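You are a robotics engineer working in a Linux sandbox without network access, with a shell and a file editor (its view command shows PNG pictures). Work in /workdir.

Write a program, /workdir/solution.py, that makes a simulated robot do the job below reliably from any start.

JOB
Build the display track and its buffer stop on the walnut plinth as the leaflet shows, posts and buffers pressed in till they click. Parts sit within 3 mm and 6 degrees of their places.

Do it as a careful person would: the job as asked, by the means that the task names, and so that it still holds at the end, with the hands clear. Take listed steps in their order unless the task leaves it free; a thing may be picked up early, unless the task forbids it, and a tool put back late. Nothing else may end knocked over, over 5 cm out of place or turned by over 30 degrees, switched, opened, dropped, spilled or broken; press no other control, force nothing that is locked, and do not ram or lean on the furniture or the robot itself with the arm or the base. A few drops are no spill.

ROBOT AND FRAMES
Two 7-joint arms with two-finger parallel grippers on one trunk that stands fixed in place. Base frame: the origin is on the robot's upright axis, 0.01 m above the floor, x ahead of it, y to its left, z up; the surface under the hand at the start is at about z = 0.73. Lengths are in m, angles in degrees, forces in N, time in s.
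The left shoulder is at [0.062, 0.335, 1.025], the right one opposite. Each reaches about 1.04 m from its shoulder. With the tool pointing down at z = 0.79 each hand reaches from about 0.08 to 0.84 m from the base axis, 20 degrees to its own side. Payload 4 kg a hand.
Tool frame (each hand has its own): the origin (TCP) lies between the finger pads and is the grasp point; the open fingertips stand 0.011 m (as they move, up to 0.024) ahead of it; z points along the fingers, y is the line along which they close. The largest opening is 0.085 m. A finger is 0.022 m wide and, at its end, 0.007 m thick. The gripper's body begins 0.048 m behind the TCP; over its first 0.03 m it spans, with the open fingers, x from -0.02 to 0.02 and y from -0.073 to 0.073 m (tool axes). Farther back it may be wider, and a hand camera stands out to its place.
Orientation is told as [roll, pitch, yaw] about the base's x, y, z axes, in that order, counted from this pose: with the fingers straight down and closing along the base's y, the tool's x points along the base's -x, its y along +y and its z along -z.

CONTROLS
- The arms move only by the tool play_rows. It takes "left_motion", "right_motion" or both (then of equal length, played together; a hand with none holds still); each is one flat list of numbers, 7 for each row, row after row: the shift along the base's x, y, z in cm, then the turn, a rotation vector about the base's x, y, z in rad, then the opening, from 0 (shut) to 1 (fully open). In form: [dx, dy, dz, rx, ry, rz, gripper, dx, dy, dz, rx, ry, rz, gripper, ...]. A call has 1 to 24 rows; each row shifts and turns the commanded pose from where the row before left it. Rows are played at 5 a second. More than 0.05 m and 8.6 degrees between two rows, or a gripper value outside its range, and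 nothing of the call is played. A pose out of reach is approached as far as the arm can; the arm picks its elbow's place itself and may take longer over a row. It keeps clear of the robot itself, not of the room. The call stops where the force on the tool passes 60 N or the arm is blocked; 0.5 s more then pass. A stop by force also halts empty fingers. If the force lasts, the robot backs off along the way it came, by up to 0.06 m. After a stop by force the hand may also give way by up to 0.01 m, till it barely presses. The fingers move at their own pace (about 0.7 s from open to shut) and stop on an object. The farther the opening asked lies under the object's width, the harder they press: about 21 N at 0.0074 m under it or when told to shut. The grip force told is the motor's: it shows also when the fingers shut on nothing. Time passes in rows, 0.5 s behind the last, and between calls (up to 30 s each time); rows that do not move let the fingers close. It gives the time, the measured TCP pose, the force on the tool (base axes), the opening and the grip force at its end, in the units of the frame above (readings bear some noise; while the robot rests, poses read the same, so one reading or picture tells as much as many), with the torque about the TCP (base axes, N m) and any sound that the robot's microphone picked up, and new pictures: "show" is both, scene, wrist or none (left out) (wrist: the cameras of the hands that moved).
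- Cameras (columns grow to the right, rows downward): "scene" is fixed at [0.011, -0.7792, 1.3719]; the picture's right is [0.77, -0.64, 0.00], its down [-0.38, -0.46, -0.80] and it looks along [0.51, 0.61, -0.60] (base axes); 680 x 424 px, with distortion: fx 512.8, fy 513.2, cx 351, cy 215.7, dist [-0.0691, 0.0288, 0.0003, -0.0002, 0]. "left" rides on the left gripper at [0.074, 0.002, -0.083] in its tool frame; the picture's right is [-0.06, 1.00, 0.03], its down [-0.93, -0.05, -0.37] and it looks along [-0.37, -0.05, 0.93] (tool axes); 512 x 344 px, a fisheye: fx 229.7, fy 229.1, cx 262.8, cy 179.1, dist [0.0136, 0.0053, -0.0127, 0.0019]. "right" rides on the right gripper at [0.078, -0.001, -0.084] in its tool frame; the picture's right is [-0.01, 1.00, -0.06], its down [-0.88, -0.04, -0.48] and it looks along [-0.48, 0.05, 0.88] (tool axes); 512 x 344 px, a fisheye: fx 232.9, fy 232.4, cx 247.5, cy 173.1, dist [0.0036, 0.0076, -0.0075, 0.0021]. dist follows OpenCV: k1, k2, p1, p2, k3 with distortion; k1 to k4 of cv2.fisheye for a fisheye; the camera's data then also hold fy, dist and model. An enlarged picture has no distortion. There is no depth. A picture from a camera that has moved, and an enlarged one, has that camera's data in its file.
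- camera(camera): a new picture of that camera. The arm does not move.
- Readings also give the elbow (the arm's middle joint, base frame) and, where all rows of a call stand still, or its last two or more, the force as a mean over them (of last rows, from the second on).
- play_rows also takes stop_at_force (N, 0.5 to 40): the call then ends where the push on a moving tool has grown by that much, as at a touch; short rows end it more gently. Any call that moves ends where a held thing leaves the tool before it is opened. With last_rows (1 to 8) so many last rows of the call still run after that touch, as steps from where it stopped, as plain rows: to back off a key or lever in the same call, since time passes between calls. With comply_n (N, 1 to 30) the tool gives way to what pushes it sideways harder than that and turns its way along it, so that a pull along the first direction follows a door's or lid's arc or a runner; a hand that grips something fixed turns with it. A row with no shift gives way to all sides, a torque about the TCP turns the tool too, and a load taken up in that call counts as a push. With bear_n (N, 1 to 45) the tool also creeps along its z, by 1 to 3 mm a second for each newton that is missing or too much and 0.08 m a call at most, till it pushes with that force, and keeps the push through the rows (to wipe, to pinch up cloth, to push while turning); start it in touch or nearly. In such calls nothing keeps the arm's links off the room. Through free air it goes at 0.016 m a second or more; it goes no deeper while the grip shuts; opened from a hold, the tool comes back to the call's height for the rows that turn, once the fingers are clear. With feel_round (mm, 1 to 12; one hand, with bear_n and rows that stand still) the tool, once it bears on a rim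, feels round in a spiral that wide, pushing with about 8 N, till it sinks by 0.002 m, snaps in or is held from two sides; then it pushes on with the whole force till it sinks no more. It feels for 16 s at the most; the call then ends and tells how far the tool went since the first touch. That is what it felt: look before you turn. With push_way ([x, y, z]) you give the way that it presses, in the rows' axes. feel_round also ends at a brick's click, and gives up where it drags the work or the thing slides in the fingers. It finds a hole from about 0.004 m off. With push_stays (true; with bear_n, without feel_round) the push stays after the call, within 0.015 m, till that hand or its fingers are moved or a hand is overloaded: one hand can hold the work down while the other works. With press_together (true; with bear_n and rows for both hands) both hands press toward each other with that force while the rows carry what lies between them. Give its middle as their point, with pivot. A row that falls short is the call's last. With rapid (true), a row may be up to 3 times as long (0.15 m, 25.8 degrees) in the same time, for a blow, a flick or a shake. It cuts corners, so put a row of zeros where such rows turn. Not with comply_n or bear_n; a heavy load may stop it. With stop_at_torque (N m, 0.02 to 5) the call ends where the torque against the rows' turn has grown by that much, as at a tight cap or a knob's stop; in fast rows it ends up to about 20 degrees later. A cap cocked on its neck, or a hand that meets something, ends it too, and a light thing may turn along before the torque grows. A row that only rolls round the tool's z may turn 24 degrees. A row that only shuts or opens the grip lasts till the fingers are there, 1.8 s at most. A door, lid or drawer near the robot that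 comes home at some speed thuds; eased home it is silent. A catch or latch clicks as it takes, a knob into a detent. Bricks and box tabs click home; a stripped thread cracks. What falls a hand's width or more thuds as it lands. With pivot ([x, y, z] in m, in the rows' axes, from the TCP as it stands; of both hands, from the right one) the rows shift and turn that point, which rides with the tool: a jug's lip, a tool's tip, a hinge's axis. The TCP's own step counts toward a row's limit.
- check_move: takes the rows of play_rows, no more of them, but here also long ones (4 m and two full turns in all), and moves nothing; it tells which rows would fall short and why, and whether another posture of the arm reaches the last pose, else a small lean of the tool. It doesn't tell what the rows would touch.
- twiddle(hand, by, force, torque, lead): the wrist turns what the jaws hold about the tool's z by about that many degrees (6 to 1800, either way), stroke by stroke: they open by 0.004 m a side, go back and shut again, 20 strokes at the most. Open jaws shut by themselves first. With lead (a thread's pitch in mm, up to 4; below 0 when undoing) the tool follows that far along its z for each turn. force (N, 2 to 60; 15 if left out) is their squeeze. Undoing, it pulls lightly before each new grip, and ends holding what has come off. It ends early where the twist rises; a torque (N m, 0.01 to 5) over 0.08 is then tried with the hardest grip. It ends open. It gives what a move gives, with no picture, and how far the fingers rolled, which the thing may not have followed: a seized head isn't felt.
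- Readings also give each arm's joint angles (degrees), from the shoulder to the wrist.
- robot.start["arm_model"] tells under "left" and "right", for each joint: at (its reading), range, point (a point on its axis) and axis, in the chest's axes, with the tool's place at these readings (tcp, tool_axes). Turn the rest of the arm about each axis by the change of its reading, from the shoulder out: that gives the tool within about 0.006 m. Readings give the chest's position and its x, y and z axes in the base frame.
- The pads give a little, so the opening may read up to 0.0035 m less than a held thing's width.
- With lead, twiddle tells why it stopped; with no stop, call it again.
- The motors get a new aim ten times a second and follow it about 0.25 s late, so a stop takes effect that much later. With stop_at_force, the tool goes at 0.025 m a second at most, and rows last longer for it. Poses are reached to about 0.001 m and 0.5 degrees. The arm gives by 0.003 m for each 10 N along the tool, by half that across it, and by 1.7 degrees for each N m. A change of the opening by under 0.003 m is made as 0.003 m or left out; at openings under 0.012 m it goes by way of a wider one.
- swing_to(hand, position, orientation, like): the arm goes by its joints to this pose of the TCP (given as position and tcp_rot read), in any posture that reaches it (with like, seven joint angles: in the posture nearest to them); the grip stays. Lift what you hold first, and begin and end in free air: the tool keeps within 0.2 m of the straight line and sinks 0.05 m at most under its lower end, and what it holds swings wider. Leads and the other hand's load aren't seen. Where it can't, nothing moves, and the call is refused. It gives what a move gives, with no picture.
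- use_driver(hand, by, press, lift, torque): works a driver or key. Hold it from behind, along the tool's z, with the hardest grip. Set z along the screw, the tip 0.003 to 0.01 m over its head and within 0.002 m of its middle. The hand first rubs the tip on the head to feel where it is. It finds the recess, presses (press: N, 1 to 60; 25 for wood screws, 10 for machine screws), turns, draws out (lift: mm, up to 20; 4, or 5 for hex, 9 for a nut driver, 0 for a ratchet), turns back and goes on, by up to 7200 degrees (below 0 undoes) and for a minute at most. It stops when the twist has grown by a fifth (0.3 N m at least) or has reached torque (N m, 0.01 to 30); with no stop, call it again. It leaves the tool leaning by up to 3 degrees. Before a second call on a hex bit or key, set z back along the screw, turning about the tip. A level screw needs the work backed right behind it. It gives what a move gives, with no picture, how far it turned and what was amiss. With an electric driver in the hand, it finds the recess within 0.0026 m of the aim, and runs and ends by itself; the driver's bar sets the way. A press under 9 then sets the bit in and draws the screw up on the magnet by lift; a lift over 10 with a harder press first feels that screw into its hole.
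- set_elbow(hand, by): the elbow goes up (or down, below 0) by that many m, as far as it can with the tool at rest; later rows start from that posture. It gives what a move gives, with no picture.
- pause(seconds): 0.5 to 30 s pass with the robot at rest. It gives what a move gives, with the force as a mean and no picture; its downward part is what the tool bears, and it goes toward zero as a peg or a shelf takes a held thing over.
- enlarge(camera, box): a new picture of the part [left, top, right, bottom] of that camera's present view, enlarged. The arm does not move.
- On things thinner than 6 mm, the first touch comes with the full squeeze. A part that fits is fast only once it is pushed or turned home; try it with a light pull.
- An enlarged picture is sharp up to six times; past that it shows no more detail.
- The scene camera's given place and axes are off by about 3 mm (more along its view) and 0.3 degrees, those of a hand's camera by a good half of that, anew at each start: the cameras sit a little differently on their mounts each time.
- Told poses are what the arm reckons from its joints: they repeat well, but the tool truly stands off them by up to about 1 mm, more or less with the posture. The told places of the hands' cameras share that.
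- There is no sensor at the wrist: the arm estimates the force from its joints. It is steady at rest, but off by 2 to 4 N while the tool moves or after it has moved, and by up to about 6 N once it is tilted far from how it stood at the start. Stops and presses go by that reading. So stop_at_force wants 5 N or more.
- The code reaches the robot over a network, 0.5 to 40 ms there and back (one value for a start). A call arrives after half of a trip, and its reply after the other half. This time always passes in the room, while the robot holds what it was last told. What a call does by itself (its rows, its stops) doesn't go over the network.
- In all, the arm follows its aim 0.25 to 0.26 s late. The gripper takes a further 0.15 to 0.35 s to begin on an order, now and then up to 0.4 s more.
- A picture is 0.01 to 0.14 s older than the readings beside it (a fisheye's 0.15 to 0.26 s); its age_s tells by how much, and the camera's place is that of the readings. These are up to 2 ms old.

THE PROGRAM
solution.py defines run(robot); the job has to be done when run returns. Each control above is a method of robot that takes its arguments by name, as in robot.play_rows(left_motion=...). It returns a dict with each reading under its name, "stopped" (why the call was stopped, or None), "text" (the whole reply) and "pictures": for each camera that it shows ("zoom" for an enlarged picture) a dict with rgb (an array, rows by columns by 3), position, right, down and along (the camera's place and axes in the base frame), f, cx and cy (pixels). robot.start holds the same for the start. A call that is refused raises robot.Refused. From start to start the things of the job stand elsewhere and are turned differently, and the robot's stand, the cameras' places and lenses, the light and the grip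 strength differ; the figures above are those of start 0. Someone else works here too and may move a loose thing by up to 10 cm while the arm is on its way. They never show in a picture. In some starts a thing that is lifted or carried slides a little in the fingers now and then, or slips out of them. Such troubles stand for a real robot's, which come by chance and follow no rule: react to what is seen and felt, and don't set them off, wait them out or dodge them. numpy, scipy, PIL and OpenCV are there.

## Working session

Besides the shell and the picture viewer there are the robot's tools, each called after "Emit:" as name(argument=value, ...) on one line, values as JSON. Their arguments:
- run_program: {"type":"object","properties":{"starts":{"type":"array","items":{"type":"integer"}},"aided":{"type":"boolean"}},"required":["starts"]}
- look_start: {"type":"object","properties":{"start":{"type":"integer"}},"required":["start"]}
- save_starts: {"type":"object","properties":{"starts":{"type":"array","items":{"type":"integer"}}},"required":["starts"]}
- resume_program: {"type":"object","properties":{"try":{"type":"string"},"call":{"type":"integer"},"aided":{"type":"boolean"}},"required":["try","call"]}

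Start 0 reads:
time_s: 0.0
left_position: [0.4522, 0.0839, 1.0444]
left_tcp_rot: [0.0, 0.0, 0.1]
left_contact_force: [0.0, 0.0, 0.0]
left_ft_torque: [0.0, 0.0, 0.0]
left_gripper_width: 0.0853
left_grip_force: 0.0
left_joint angles: [18.5, 23.2, -20.6, 79.2, 8.1, 79.1, 140.8]
left_elbow: [0.2172, 0.2841, 1.4131]
right_position: [0.421, -0.3433, 1.0674]
right_tcp_rot: [0.0, 0.0, 0.0]
right_contact_force: [0.0, 0.0, 0.0]
right_ft_torque: [0.0, 0.0, 0.0]
right_gripper_width: 0.0853
right_grip_force: 0.0
right_joint angles: [-58.6, 33.9, -93.3, 93.1, 33.9, 89.2, 144.2]
right_elbow: [0.17, -0.532, 1.3771]
chest position: [0.0, -0.0001, 1.0249]
chest axes: [[1.0, 0.0005, 0.0], [-0.0005, 1.0, 0.0], [0.0, 0.0, 1.0]]
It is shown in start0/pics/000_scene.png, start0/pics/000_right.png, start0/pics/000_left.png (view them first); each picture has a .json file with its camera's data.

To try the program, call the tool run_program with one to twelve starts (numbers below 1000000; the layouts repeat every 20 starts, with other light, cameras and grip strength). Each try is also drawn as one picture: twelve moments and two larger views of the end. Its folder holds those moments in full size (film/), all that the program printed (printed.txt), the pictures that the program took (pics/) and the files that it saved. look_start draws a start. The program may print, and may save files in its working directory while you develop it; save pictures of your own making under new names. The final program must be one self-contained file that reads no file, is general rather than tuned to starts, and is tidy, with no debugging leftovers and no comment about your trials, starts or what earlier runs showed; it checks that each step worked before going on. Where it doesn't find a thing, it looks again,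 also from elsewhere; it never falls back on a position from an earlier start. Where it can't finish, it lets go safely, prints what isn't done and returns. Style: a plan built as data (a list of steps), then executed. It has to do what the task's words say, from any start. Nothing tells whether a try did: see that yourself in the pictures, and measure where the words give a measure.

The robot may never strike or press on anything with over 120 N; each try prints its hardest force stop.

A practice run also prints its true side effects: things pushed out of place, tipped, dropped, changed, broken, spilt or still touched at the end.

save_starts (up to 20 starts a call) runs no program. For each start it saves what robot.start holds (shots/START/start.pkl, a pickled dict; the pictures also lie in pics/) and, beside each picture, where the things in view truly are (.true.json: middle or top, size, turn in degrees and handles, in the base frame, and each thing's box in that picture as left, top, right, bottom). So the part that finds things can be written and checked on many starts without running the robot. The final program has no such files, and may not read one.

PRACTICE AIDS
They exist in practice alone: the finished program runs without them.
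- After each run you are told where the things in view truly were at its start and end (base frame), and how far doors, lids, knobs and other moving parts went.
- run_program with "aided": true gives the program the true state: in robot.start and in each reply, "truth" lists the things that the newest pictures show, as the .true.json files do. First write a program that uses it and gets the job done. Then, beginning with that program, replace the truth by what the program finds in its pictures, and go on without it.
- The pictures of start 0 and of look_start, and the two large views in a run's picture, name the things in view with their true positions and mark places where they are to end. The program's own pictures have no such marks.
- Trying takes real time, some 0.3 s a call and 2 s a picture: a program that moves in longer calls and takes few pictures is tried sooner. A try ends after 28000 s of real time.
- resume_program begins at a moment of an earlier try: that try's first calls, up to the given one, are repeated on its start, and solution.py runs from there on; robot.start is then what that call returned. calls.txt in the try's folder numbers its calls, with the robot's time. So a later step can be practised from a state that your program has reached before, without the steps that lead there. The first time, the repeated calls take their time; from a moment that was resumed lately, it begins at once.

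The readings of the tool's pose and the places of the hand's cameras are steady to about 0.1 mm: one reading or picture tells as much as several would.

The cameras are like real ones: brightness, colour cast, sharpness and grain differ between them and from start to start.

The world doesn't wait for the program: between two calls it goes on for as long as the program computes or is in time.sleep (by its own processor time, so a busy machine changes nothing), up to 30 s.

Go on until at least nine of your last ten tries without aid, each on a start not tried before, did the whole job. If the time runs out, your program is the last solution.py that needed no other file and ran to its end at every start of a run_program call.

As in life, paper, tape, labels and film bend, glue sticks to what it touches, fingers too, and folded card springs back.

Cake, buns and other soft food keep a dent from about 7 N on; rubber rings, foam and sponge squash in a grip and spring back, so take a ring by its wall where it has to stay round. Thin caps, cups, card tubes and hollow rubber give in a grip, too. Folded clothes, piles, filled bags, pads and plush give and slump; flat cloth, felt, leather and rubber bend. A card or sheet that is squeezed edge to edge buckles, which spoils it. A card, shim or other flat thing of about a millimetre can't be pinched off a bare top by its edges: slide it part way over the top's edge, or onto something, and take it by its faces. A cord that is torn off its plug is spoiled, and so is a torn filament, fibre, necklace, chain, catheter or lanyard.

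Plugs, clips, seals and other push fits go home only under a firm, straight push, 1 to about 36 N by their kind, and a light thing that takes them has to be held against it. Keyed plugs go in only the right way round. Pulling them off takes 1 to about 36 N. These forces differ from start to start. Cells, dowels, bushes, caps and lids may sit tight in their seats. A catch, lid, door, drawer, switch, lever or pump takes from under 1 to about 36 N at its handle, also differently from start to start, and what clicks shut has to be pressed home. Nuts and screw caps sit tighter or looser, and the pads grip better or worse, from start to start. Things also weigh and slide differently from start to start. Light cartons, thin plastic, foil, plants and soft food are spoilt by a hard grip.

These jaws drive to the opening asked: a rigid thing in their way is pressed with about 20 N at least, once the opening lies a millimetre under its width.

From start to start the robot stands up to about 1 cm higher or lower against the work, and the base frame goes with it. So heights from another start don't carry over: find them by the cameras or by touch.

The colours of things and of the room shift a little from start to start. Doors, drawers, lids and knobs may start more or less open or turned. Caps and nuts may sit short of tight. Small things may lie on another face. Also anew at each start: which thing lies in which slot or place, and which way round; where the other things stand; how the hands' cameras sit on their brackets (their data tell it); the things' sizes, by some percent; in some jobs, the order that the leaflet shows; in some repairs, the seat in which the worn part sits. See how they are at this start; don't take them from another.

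```bash
cd /workdir; ls -laR . | head -50; cat start0/pics/*.json; nproc; python3 -c "import cv2,scipy,numpy;print(cv2.__version__,scipy.__version__,numpy.__version__)"
```

```text
.:
total 16
drwxr-xr-x  4 agent agent 4096 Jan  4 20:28 .
drwxr-xr-x 22 root  root  4096 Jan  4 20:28 ..
drwxr-xr-x  2 agent agent 4096 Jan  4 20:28 pics
drwxr-xr-x  3 agent agent 4096 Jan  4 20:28 start0

./pics:
total 8
drwxr-xr-x 2 agent agent 4096 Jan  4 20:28 .
drwxr-xr-x 4 agent agent 4096 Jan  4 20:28 ..

./start0:
total 12
drwxr-xr-x 3 agent agent 4096 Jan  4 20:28 .
drwxr-xr-x 4 agent agent 4096 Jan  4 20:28 ..
drwxr-xr-x 2 agent agent 4096 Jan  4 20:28 pics

./start0/pics:
total 1012
drwxr-xr-x 2 agent agent   4096 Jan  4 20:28 .
drwxr-xr-x 3 agent agent   4096 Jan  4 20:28 ..
-rw-r--r-- 1 agent agent    274 Jan  1  1970 000_left.json
-rw-r--r-- 1 agent agent 252707 Jan  1  1970 000_left.png
-rw-r--r-- 1 agent agent    274 Jan  1  1970 000_right.json
-rw-r--r-- 1 agent agent 287520 Jan  1  1970 000_right.png
-rw-r--r-- 1 agent agent    277 Jan  1  1970 000_scene.json
-rw-r--r-- 1 agent agent 469604 Jan  1  1970 000_scene.png
{"position": [0.3775, 0.0868, 1.1285], "right": [0.063, 0.9974, -0.0337], "down": [0.927, -0.0459, 0.3723], "along": [0.3698, -0.0547, -0.9275], "f": 229.7, "cx": 262.8, "cy": 179.1, "fy": 229.1, "dist": [0.0136, 0.0053, -0.0127, 0.0019], "model": "fisheye", "age_s": 0.157}{"position": [0.3432, -0.3454, 1.1512], "right": [0.0107, 0.9983, 0.0568], "down": [0.8765, -0.0367, 0.4801], "along": [0.4813, 0.0446, -0.8754], "f": 232.9, "cx": 247.5, "cy": 173.1, "fy": 232.4, "dist": [0.0036, 0.0076, -0.0075, 0.0021], "model": "fisheye", "age_s": 0.22}{"position": [0.011, -0.7792, 1.3719], "right": [0.7682, -0.6402, 0.0], "down": [-0.3845, -0.4613, -0.7996], "along": [0.5119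, 0.6142, -0.6005], "f": 512.8, "cx": 351.0, "cy": 215.7, "fy": 513.2, "dist": [-0.0691, 0.0288, 0.0003, -0.0002, 0], "model": "radial", "age_s": 0.038}2
4.12.0 1.16.1 2.3.5
```

View /workdir/start0/pics/000_scene.png

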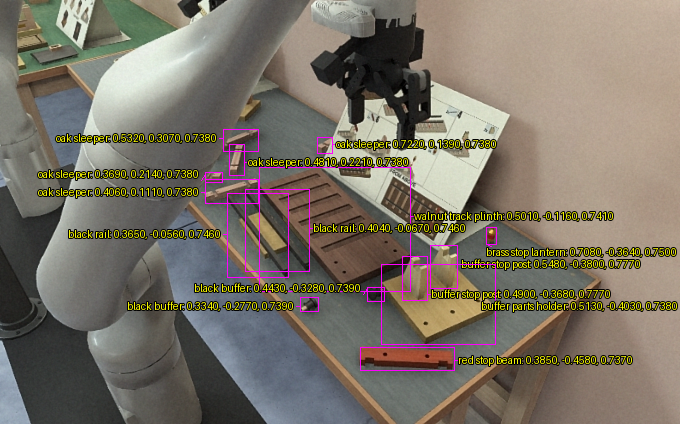

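View /workdir/start0/pics/000_right.png

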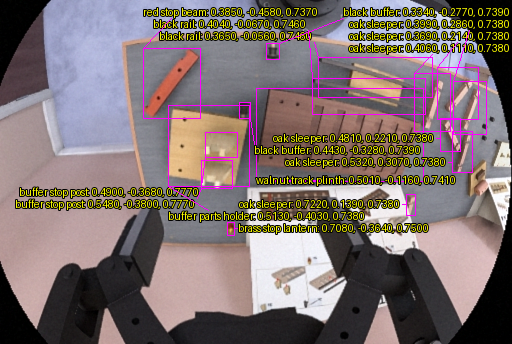

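View /workdir/start0/pics/000_left.png

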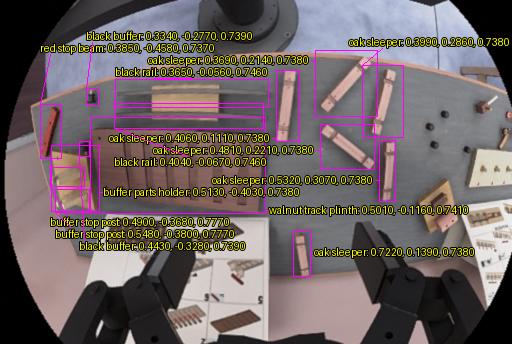

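Emit:
save_starts(starts=[0,1,2,3,4,5,6,7,8,9,10,11,12,13,14,15,16,17,18,19])

```text
shots/0: start.pkl, pics/000_scene.true.json, pics/000_right.true.json, pics/000_left.true.json
shots/1: start.pkl, pics/000_scene.true.json, pics/000_right.true.json, pics/000_left.true.json
shots/2: start.pkl, pics/000_scene.true.json, pics/000_right.true.json, pics/000_left.true.json
shots/3: start.pkl, pics/000_scene.true.json, pics/000_right.true.json, pics/000_left.true.json
shots/4: start.pkl, pics/000_scene.true.json, pics/000_right.true.json, pics/000_left.true.json
shots/5: start.pkl, pics/000_scene.true.json, pics/000_right.true.json, pics/000_left.true.json
shots/6: start.pkl, pics/000_scene.true.json, pics/000_right.true.json, pics/000_left.true.json
shots/7: start.pkl, pics/000_scene.true.json, pics/000_right.true.json, pics/000_left.true.json
shots/8: start.pkl, pics/000_scene.true.json, pics/000_right.true.json, pics/000_left.true.json
shots/9: start.pkl, pics/000_scene.true.json, pics/000_right.true.json, pics/000_left.true.json
shots/10: start.pkl, pics/000_scene.true.json, pics/000_right.true.json, pics/000_left.true.json
shots/11: start.pkl, pics/000_scene.true.json, pics/000_right.true.json, pics/000_left.true.json
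shots/12: start.pkl, pics/000_scene.true.json, pics/000_right.true.json, pics/000_left.true.json
shots/13: start.pkl, pics/000_scene.true.json, pics/000_right.true.json, pics/000_left.true.json
shots/14: start.pkl, pics/000_scene.true.json, pics/000_right.true.json, pics/000_left.true.json
shots/15: start.pkl, pics/000_scene.true.json, pics/000_right.true.json, pics/000_left.true.json
shots/16: start.pkl, pics/000_scene.true.json, pics/000_right.true.json, pics/000_left.true.json
shots/17: start.pkl, pics/000_scene.true.json, pics/000_right.true.json, pics/000_left.true.json
shots/18: start.pkl, pics/000_scene.true.json, pics/000_right.true.json, pics/000_left.true.json
shots/19: start.pkl, pics/000_scene.true.json, pics/000_right.true.json, pics/000_left.true.json
```

```bash
cd /workdir; ls -R shots | head -30; cat shots/0/pics/*scene.true.json
```

```text
shots:
0
1
10
11
12
13
14
15
16
17
18
19
2
3
4
5
6
7
8
9

shots/0:
pics
start.pkl

shots/0/pics:
000_left.json
000_left.png
000_left.true.json
{"time_s": 0.0, "things": [{"name": "walnut track plinth", "centre": [0.501, -0.116, 0.741], "size": [0.359, 0.148, 0.021], "yaw": -98.0, "tilt": 0, "foot_top_z": [0.73, 0.751], "box": [259, 167, 410, 291]}, {"name": "oak sleeper", "centre": [0.406, 0.111, 0.738], "size": [0.017, 0.118, 0.017], "yaw": -100.0, "tilt": 0, "foot_top_z": [0.73, 0.747], "box": [205, 179, 258, 203]}, {"name": "oak sleeper", "centre": [0.481, 0.221, 0.738], "size": [0.017, 0.118, 0.017], "yaw": -37.0, "tilt": 0, "foot_top_z": [0.73, 0.747], "box": [229, 144, 244, 175]}, {"name": "oak sleeper", "centre": [0.532, 0.307, 0.738], "size": [0.017, 0.118, 0.017], "yaw": 94.0, "tilt": 0, "foot_top_z": [0.73, 0.747], "box": [223, 129, 258, 151]}, {"name": "oak sleeper", "centre": [0.369, 0.214, 0.738], "size":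 [0.017, 0.118, 0.017], "yaw": 47.0, "tilt": 0, "foot_top_z": [0.73, 0.747], "box": [205, 172, 222, 182]}, {"name": "oak sleeper", "centre": [0.399, 0.286, 0.738], "size": [0.017, 0.118, 0.017], "yaw": 75.0, "tilt": 0, "foot_top_z": [0.73, 0.747]}, {"name": "oak sleeper", "centre": [0.722, 0.139, 0.738], "size": [0.017, 0.118, 0.017], "yaw": 98.0, "tilt": 0, "foot_top_z": [0.73, 0.747], "box": [317, 137, 332, 153]}, {"name": "black rail", "centre": [0.365, -0.056, 0.746], "size": [0.279, 0.008, 0.019], "yaw": -98.0, "tilt": 0, "foot_top_z": [0.736, 0.755], "box": [227, 193, 288, 277]}, {"name": "black rail", "centre": [0.404, -0.067, 0.746], "size": [0.279, 0.008, 0.019], "yaw": -98.0, "tilt": 0, "foot_top_z": [0.736, 0.755], "box": [245, 189, 309, 271]}, {"name": "red stop beam", "centre": [0.385, -0.458, 0.737], "size": [0.139, 0.023, 0.015], "yaw": -43.0, "tilt": 0, "foot_top_z": [0.73, 0.745], "box": [360, 347, 454, 370]}, {"name": "brass stop lantern", "centre": [0.708, -0.364, 0.75], "size": [0.015, 0.015, 0.039], "yaw": -35.0, "tilt": 0, "foot_top_z": [0.73, 0.769], "box": [486, 227, 496, 244]}, {"name": "buffer stop post", "centre": [0.49, -0.368, 0.777], "size": [0.051, 0.013, 0.079], "yaw": 78.0, "tilt": 0, "foot_top_z": [0.737, 0.817], "box": [402, 256, 427, 300]}, {"name": "buffer stop post", "centre": [0.548, -0.38, 0.777], "size": [0.051, 0.013, 0.079], "yaw": 78.0, "tilt": 0, "foot_top_z": [0.737, 0.817], "box": [430, 245, 457, 288]}, {"name": "black buffer", "centre": [0.443, -0.328, 0.739], "size": [0.021, 0.021, 0.028], "yaw": 60.0, "tilt": 79, "foot_top_z": [0.722, 0.755], "box": [367, 287, 384, 301]}, {"name": "black buffer", "centre": [0.334, -0.277, 0.739], "size": [0.021, 0.021, 0.028], "yaw": -116.0, "tilt": 79, "foot_top_z": [0.722, 0.755], "box":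 [300, 297, 318, 311]}, {"name": "buffer parts holder", "centre": [0.513, -0.403, 0.738], "size": [0.137, 0.137, 0.017], "yaw": -102.0, "tilt": 0, "foot_top_z": [0.73, 0.747], "box": [381, 264, 495, 344]}]}
```

```bash
cd /workdir; cat > /tmp/a.py <<'E'
import pickle,json,glob,cv2,numpy as np
s=pickle.load(open('shots/0/start.pkl','rb'))
for k,v in s.items():
    if k=='pictures':
        for c,p in v.items(): print(c,{a:(b if a!='rgb' else b.shape) for a,b in p.items()})
    else: print(k,v)
for i in range(20):
    seen={}
    for c in ['scene','left','right']:
        for t in json.load(open(f'shots/{i}/pics/000_{c}.true.json'))['things']:
            seen[(t['name'],tuple(t['centre']))]=t
    print('---',i)
    if i<6:
      for k,t in sorted(seen.items()): print(t['name'],t['centre'],t['size'],t['yaw'],t['tilt'],t['foot_top_z'],{a:b for a,b in t.items() if a not in('name','centre','size','yaw','tilt','foot_top_z','box')})
for c in ['scene','left','right']:
    for h in range(2):
        ims=[cv2.imread(f'shots/{i}/pics/000_{c}.png') for i in range(h*10,h*10+10)]
        ims+= [ims[0]*0]*2
        cv2.imwrite(f'/tmp/m_{c}{h}.png',np.vstack([np.hstack(ims[r*3:r*3+3]) for r in range(4)]))
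E
python3 /tmp/a.py
```

```text
stopped None
text time_s: 0.0
left_position: [0.4522, 0.0839, 1.0444]
left_tcp_rot: [0.0, 0.0, 0.1]
left_contact_force: [0.0, 0.0, 0.0]
left_ft_torque: [0.0, 0.0, 0.0]
left_gripper_width: 0.0853
left_grip_force: 0.0
left_joint angles: [18.5, 23.2, -20.6, 79.2, 8.1, 79.1, 140.8]
left_elbow: [0.2172, 0.2841, 1.4131]
right_position: [0.421, -0.3433, 1.0674]
right_tcp_rot: [0.0, 0.0, 0.0]
right_contact_force: [0.0, 0.0, 0.0]
right_ft_torque: [0.0, 0.0, 0.0]
right_gripper_width: 0.0853
right_grip_force: 0.0
right_joint angles: [-58.6, 33.9, -93.3, 93.1, 33.9, 89.2, 144.2]
right_elbow: [0.17, -0.532, 1.3771]
chest position: [0.0, -0.0001, 1.0249]
chest axes: [[1.0, 0.0005, 0.0], [-0.0005, 1.0, 0.0], [0.0, 0.0, 1.0]]
time_s 0.0
left_position [0.4522, 0.0839, 1.0444]
left_tcp_rot [0.0, 0.0, 0.1]
left_contact_force [0.0, 0.0, 0.0]
left_ft_torque [0.0, 0.0, 0.0]
left_gripper_width 0.0853
left_grip_force 0.0
left_joint angles [18.5, 23.2, -20.6, 79.2, 8.1, 79.1, 140.8]
left_elbow [0.2172, 0.2841, 1.4131]
right_position [0.421, -0.3433, 1.0674]
right_tcp_rot [0.0, 0.0, 0.0]
right_contact_force [0.0, 0.0, 0.0]
right_ft_torque [0.0, 0.0, 0.0]
right_gripper_width 0.0853
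right_grip_force 0.0
right_joint angles [-58.6, 33.9, -93.3, 93.1, 33.9, 89.2, 144.2]
right_elbow [0.17, -0.532, 1.3771]
chest position [0.0, -0.0001, 1.0249]
chest axes [[1.0, 0.0005, 0.0], [-0.0005, 1.0, 0.0], [0.0, 0.0, 1.0]]
scene {'position': array([ 0.011 , -0.7792,  1.3719]), 'right': array([ 0.7682, -0.6402,  0.    ]), 'down': array([-0.3845, -0.4613, -0.7996]), 'along': array([ 0.5119,  0.6142, -0.6005]), 'f': 512.8, 'cx': 351.0, 'cy': 215.7, 'fy': 513.2, 'dist': array([-0.0691,  0.0288,  0.0003, -0.0002,  0.    ]), 'model': 'radial', 'age_s': 0.038, 'rgb': (424, 680, 3)}
right {'position': array([ 0.3432, -0.3454,  1.1512]), 'right': array([0.0107, 0.9983, 0.0568]), 'down': array([ 0.8765, -0.0367,  0.4801]), 'along': array([ 0.4813,  0.0446, -0.8754]), 'f': 232.9, 'cx': 247.5, 'cy': 173.1, 'fy': 232.4, 'dist': array([ 0.0036,  0.0076, -0.0075,  0.0021]), 'model': 'fisheye', 'age_s': 0.22, 'rgb': (344, 512, 3)}
left {'position': array([0.3775, 0.0868, 1.1285]), 'right': array([ 0.063 ,  0.9974, -0.0337]), 'down': array([ 0.927 , -0.0459,  0.3723]), 'along': array([ 0.3698, -0.0547, -0.9275]), 'f': 229.7, 'cx': 262.8, 'cy': 179.1, 'fy': 229.1, 'dist': array([ 0.0136,  0.0053, -0.0127,  0.0019]), 'model': 'fisheye', 'age_s': 0.157, 'rgb': (344, 512, 3)}
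arm_model {'left': {'at': [18.48, 23.16, -20.61, 79.19, 8.11, 79.13, 140.78], 'range': [[-175.0, 175.0], [-126.0, 126.0], [-175.0, 175.0], [2.0, 145.0], [-175.0, 175.0], [-117.0, 117.0], [-175.0, 175.0]], 'point': [[0.06, 0.33, -0.1284], [0.0617, 0.3351, 0.0], [0.1422, 0.3149, 0.1934], [0.2168, 0.2837, 0.3877], [0.3718, 0.1496, 0.3492], [0.4524, 0.0839, 0.3292], [0.4522, 0.0838, 0.1617]], 'axis': [[0.0, 0.0, -1.0], [0.317, 0.9484, 0.0], [0.373, -0.1247, 0.9194], [0.6037, 0.7851, -0.1385], [0.762, -0.6193, -0.1891], [0.6307, 0.776, 0.0], [-0.0004, 0.0004, -1.0]], 'slides': [False, False, False, False, False, False, False], 'tcp': [0.4522, 0.0838, 0.0197], 'tool_axes': [[-1.0, -0.002, 0.0004], [-0.002, 1.0, 0.0004], [-0.0004, 0.0004, -1.0]]}, 'right': {'at': [-58.6, 33.94, -93.28, 93.09, 33.89, 89.23, 144.16], 'range': [[-175.0, 175.0], [-126.0, 126.0], [-175.0, 175.0], [2.0, 145.0], [-175.0, 175.0], [-117.0, 117.0], [-175.0, 175.0]], 'point': [[0.06, -0.33, -0.1284], [0.0554, -0.3328, 0.0], [0.1112, -0.4364, 0.1745], [0.1693, -0.5323, 0.3526], [0.3352, -0.406, 0.3535], [0.421, -0.3438, 0.3521], [0.4209, -0.3436, 0.1847]], 'axis': [[0.0, 0.0, 1.0], [0.8536, 0.521, 0.0], [-0.2909, 0.4766, -0.8296], [-0.4803, 0.6771, 0.5575], [-0.8105, -0.5856, 0.0129], [-0.5856, 0.8106, -0.0001], [-0.0005, -0.0002, 1.0]], 'slides': [False, False, False, False, False, False, False], 'tcp': [0.421, -0.3436, 0.0426], 'tool_axes': [[-1.0, -0.0001, -0.0005], [-0.0001, 1.0, 0.0002], [0.0005, 0.0002, -1.0]]}}
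--- 0
black buffer [0.334, -0.277, 0.739] [0.021, 0.021, 0.028] -116.0 79 [0.722, 0.755] {}
black buffer [0.443, -0.328, 0.739] [0.021, 0.021, 0.028] 60.0 79 [0.722, 0.755] {}
black rail [0.365, -0.056, 0.746] [0.279, 0.008, 0.019] -98.0 0 [0.736, 0.755] {}
black rail [0.404, -0.067, 0.746] [0.279, 0.008, 0.019] -98.0 0 [0.736, 0.755] {}
brass stop lantern [0.708, -0.364, 0.75] [0.015, 0.015, 0.039] -35.0 0 [0.73, 0.769] {}
buffer parts holder [0.513, -0.403, 0.738] [0.137, 0.137, 0.017] -102.0 0 [0.73, 0.747] {}
buffer stop post [0.49, -0.368, 0.777] [0.051, 0.013, 0.079] 78.0 0 [0.737, 0.817] {}
buffer stop post [0.548, -0.38, 0.777] [0.051, 0.013, 0.079] 78.0 0 [0.737, 0.817] {}
oak sleeper [0.369, 0.214, 0.738] [0.017, 0.118, 0.017] 47.0 0 [0.73, 0.747] {}
oak sleeper [0.399, 0.286, 0.738] [0.017, 0.118, 0.017] 75.0 0 [0.73, 0.747] {}
oak sleeper [0.406, 0.111, 0.738] [0.017, 0.118, 0.017] -100.0 0 [0.73, 0.747] {}
oak sleeper [0.481, 0.221, 0.738] [0.017, 0.118, 0.017] -37.0 0 [0.73, 0.747] {}
oak sleeper [0.532, 0.307, 0.738] [0.017, 0.118, 0.017] 94.0 0 [0.73, 0.747] {}
oak sleeper [0.722, 0.139, 0.738] [0.017, 0.118, 0.017] 98.0 0 [0.73, 0.747] {}
red stop beam [0.385, -0.458, 0.737] [0.139, 0.023, 0.015] -43.0 0 [0.73, 0.745] {}
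walnut track plinth [0.501, -0.116, 0.741] [0.359, 0.148, 0.021] -98.0 0 [0.73, 0.751] {}
--- 1
black buffer [0.435, -0.178, 0.742] [0.019, 0.019, 0.025] -110.0 79 [0.729, 0.756] {}
black buffer [0.634, -0.309, 0.742] [0.019, 0.019, 0.025] 161.0 79 [0.729, 0.756] {}
black rail [0.3, 0.04, 0.749] [0.253, 0.008, 0.017] -73.0 0 [0.74, 0.758] {}
black rail [0.334, 0.051, 0.749] [0.253, 0.008, 0.017] -73.0 0 [0.74, 0.758] {}
brass stop lantern [0.339, -0.108, 0.752] [0.013, 0.013, 0.035] -72.0 0 [0.734, 0.77] {}
buffer parts holder [0.552, -0.236, 0.742] [0.125, 0.125, 0.015] -79.0 0 [0.734, 0.75] {}
buffer stop post [0.52, -0.215, 0.777] [0.046, 0.012, 0.072] 101.0 0 [0.741, 0.813] {}
buffer stop post [0.573, -0.205, 0.777] [0.046, 0.012, 0.072] 101.0 0 [0.741, 0.813] {}
oak sleeper [0.279, 0.472, 0.742] [0.015, 0.107, 0.015] 73.0 0 [0.734, 0.75] {}
oak sleeper [0.309, 0.286, 0.742] [0.015, 0.107, 0.015] -125.0 0 [0.734, 0.75] {}
oak sleeper [0.396, 0.41, 0.742] [0.015, 0.107, 0.015] -7.0 0 [0.734, 0.75] {}
oak sleeper [0.455, 0.282, 0.742] [0.015, 0.107, 0.015] 39.0 0 [0.734, 0.75] {}
oak sleeper [0.523, 0.463, 0.742] [0.015, 0.107, 0.015] 89.0 0 [0.734, 0.75] {}
oak sleeper [0.538, 0.383, 0.742] [0.015, 0.107, 0.015] 32.0 0 [0.734, 0.75] {}
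red stop beam [0.412, -0.31, 0.741] [0.127, 0.021, 0.013] 15.0 0 [0.734, 0.748] {}
walnut track plinth [0.439, 0.038, 0.744] [0.326, 0.134, 0.019] -78.0 0 [0.735, 0.754] {}
--- 2
black buffer [0.544, -0.255, 0.757] [0.021, 0.021, 0.028] 67.0 79 [0.742, 0.771] {}
black buffer [0.604, -0.264, 0.757] [0.021, 0.021, 0.028] -17.0 79 [0.742, 0.771] {}
black rail [0.445, 0.049, 0.764] [0.274, 0.008, 0.019] -70.0 0 [0.755, 0.773] {}
black rail [0.482, 0.063, 0.764] [0.274, 0.008, 0.019] -70.0 0 [0.755, 0.773] {}
brass stop lantern [0.848, -0.12, 0.768] [0.015, 0.015, 0.038] -137.0 0 [0.748, 0.787] {}
buffer stop post [0.646, -0.194, 0.795] [0.05, 0.012, 0.078] 109.0 0 [0.756, 0.833] {}
buffer stop post [0.701, -0.175, 0.795] [0.05, 0.012, 0.078] 109.0 0 [0.756, 0.833] {}
grooved rail holder [0.463, 0.056, 0.755] [0.125, 0.06, 0.012] -70.0 0 [0.748, 0.761] {}
oak sleeper [0.39, 0.466, 0.757] [0.017, 0.116, 0.017] -79.0 0 [0.748, 0.765] {}
oak sleeper [0.424, 0.377, 0.757] [0.017, 0.116, 0.017] -89.0 0 [0.748, 0.765] {}
oak sleeper [0.519, 0.497, 0.757] [0.017, 0.116, 0.017] 113.0 0 [0.748, 0.765] {}
oak sleeper [0.528, -0.151, 0.757] [0.017, 0.116, 0.017] -143.0 0 [0.748, 0.765] {}
oak sleeper [0.529, 0.376, 0.757] [0.017, 0.116, 0.017] -156.0 0 [0.748, 0.765] {}
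oak sleeper [0.712, 0.378, 0.757] [0.017, 0.116, 0.017] -76.0 0 [0.748, 0.765] {}
red stop beam [0.68, 0.456, 0.756] [0.137, 0.023, 0.015] 6.0 0 [0.748, 0.763] {}
walnut track plinth [0.598, 0.121, 0.759] [0.353, 0.145, 0.021] -79.0 0 [0.748, 0.769] {}
--- 3
black buffer [0.512, -0.135, 0.742] [0.02, 0.02, 0.027] 88.0 79 [0.728, 0.756] {}
black buffer [0.549, -0.26, 0.742] [0.02, 0.02, 0.027] 152.0 79 [0.728, 0.756] {}
black rail [0.419, 0.079, 0.749] [0.267, 0.008, 0.018] -85.0 0 [0.74, 0.758] {}
black rail [0.457, 0.082, 0.749] [0.267, 0.008, 0.018] -85.0 0 [0.74, 0.758] {}
brass stop lantern [0.705, -0.296, 0.752] [0.014, 0.014, 0.037] -145.0 0 [0.734, 0.771] {}
buffer parts holder [0.652, -0.194, 0.742] [0.131, 0.131, 0.016] -104.0 0 [0.734, 0.75] {}
buffer stop post [0.631, -0.16, 0.779] [0.048, 0.012, 0.076] 76.0 0 [0.741, 0.817] {}
buffer stop post [0.686, -0.173, 0.779] [0.048, 0.012, 0.076] 76.0 0 [0.741, 0.817] {}
oak sleeper [0.417, 0.497, 0.742] [0.016, 0.113, 0.016] -9.0 0 [0.734, 0.75] {}
oak sleeper [0.527, 0.382, 0.742] [0.016, 0.113, 0.016] -50.0 0 [0.734, 0.75] {}
oak sleeper [0.532, 0.519, 0.742] [0.016, 0.113, 0.016] 2.0 0 [0.734, 0.75] {}
oak sleeper [0.621, 0.555, 0.742] [0.016, 0.113, 0.016] -174.0 0 [0.734, 0.75] {}
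oak sleeper [0.662, 0.502, 0.742] [0.016, 0.113, 0.016] 9.0 0 [0.734, 0.75] {}
oak sleeper [0.75, 0.331, 0.742] [0.016, 0.113, 0.016] -86.0 0 [0.734, 0.75] {}
red stop beam [0.454, -0.252, 0.741] [0.133, 0.022, 0.014] -46.0 0 [0.734, 0.748] {}
walnut track plinth [0.582, 0.114, 0.744] [0.343, 0.141, 0.02] -83.0 0 [0.734, 0.754] {}
--- 4
black buffer [0.666, -0.351, 0.752] [0.02, 0.02, 0.027] -141.0 79 [0.738, 0.766] {}
black buffer [0.764, -0.513, 0.752] [0.02, 0.02, 0.027] -127.0 79 [0.738, 0.766] {}
black rail [0.505, -0.057, 0.759] [0.267, 0.008, 0.018] -103.0 0 [0.75, 0.768] {}
black rail [0.543, -0.065, 0.759] [0.267, 0.008, 0.018] -103.0 0 [0.75, 0.768] {}
brass stop lantern [0.822, -0.407, 0.763] [0.014, 0.014, 0.037] 61.0 0 [0.744, 0.782] {}
buffer parts holder [0.547, -0.429, 0.752] [0.131, 0.131, 0.016] -114.0 0 [0.744, 0.76] {}
buffer stop post [0.532, -0.392, 0.789] [0.048, 0.012, 0.076] 66.0 0 [0.751, 0.827] {}
buffer stop post [0.584, -0.415, 0.789] [0.048, 0.012, 0.076] 66.0 0 [0.751, 0.827] {}
oak sleeper [0.581, 0.145, 0.752] [0.016, 0.113, 0.016] 83.0 0 [0.744, 0.76] {}
oak sleeper [0.586, 0.1, 0.752] [0.016, 0.113, 0.016] 90.0 0 [0.744, 0.76] {}
oak sleeper [0.674, 0.223, 0.752] [0.016, 0.113, 0.016] 59.0 0 [0.744, 0.76] {}
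oak sleeper [0.693, 0.346, 0.752] [0.016, 0.113, 0.016] -101.0 0 [0.744, 0.76] {}
oak sleeper [0.721, 0.104, 0.752] [0.016, 0.113, 0.016] -117.0 0 [0.744, 0.76] {}
oak sleeper [0.802, 0.211, 0.752] [0.016, 0.113, 0.016] 124.0 0 [0.744, 0.76] {}
red stop beam [0.424, -0.423, 0.751] [0.133, 0.022, 0.014] -89.0 0 [0.744, 0.758] {}
walnut track plinth [0.65, -0.141, 0.754] [0.343, 0.141, 0.02] -97.0 0 [0.744, 0.764] {}
--- 5
black buffer [0.505, -0.063, 0.746] [0.019, 0.019, 0.025] 6.0 79 [0.733, 0.76] {}
black buffer [0.706, -0.131, 0.746] [0.019, 0.019, 0.025] -50.0 79 [0.733, 0.76] {}
black rail [0.426, 0.126, 0.753] [0.252, 0.008, 0.017] -86.0 0 [0.744, 0.761] {}
black rail [0.629, 0.145, 0.747] [0.252, 0.008, 0.017] 104.0 0 [0.739, 0.756] {}
brass stop lantern [0.714, -0.076, 0.756] [0.013, 0.013, 0.035] 102.0 0 [0.739, 0.774] {}
buffer stop post [0.584, -0.14, 0.781] [0.046, 0.011, 0.071] 104.0 0 [0.745, 0.817] {}
buffer stop post [0.636, -0.127, 0.781] [0.046, 0.011, 0.071] 105.0 0 [0.745, 0.817] {}
oak sleeper [0.347, 0.36, 0.746] [0.015, 0.107, 0.015] 37.0 0 [0.739, 0.754] {}
oak sleeper [0.355, 0.537, 0.746] [0.015, 0.107, 0.015] -65.0 0 [0.739, 0.754] {}
oak sleeper [0.405, 0.362, 0.746] [0.015, 0.107, 0.015] 25.0 0 [0.739, 0.754] {}
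oak sleeper [0.471, -0.16, 0.746] [0.015, 0.107, 0.015] 77.0 0 [0.739, 0.754] {}
oak sleeper [0.52, 0.533, 0.746] [0.015, 0.107, 0.015] -125.0 0 [0.739, 0.754] {}
oak sleeper [0.573, 0.456, 0.746] [0.015, 0.107, 0.015] -45.0 0 [0.739, 0.754] {}
red stop beam [0.382, 0.481, 0.745] [0.126, 0.021, 0.013] -155.0 0 [0.739, 0.752] {}
walnut track plinth [0.544, 0.127, 0.748] [0.324, 0.133, 0.019] -76.0 0 [0.739, 0.758] {}
walnut valve chest [0.486, 0.68, 0.758] [0.041, 0.023, 0.024] -48.0 0 [0.746, 0.771] {}
--- 6
--- 7
--- 8
--- 9
--- 10
--- 11
--- 12
--- 13
--- 14
--- 15
--- 16
--- 17
--- 18
--- 19
```

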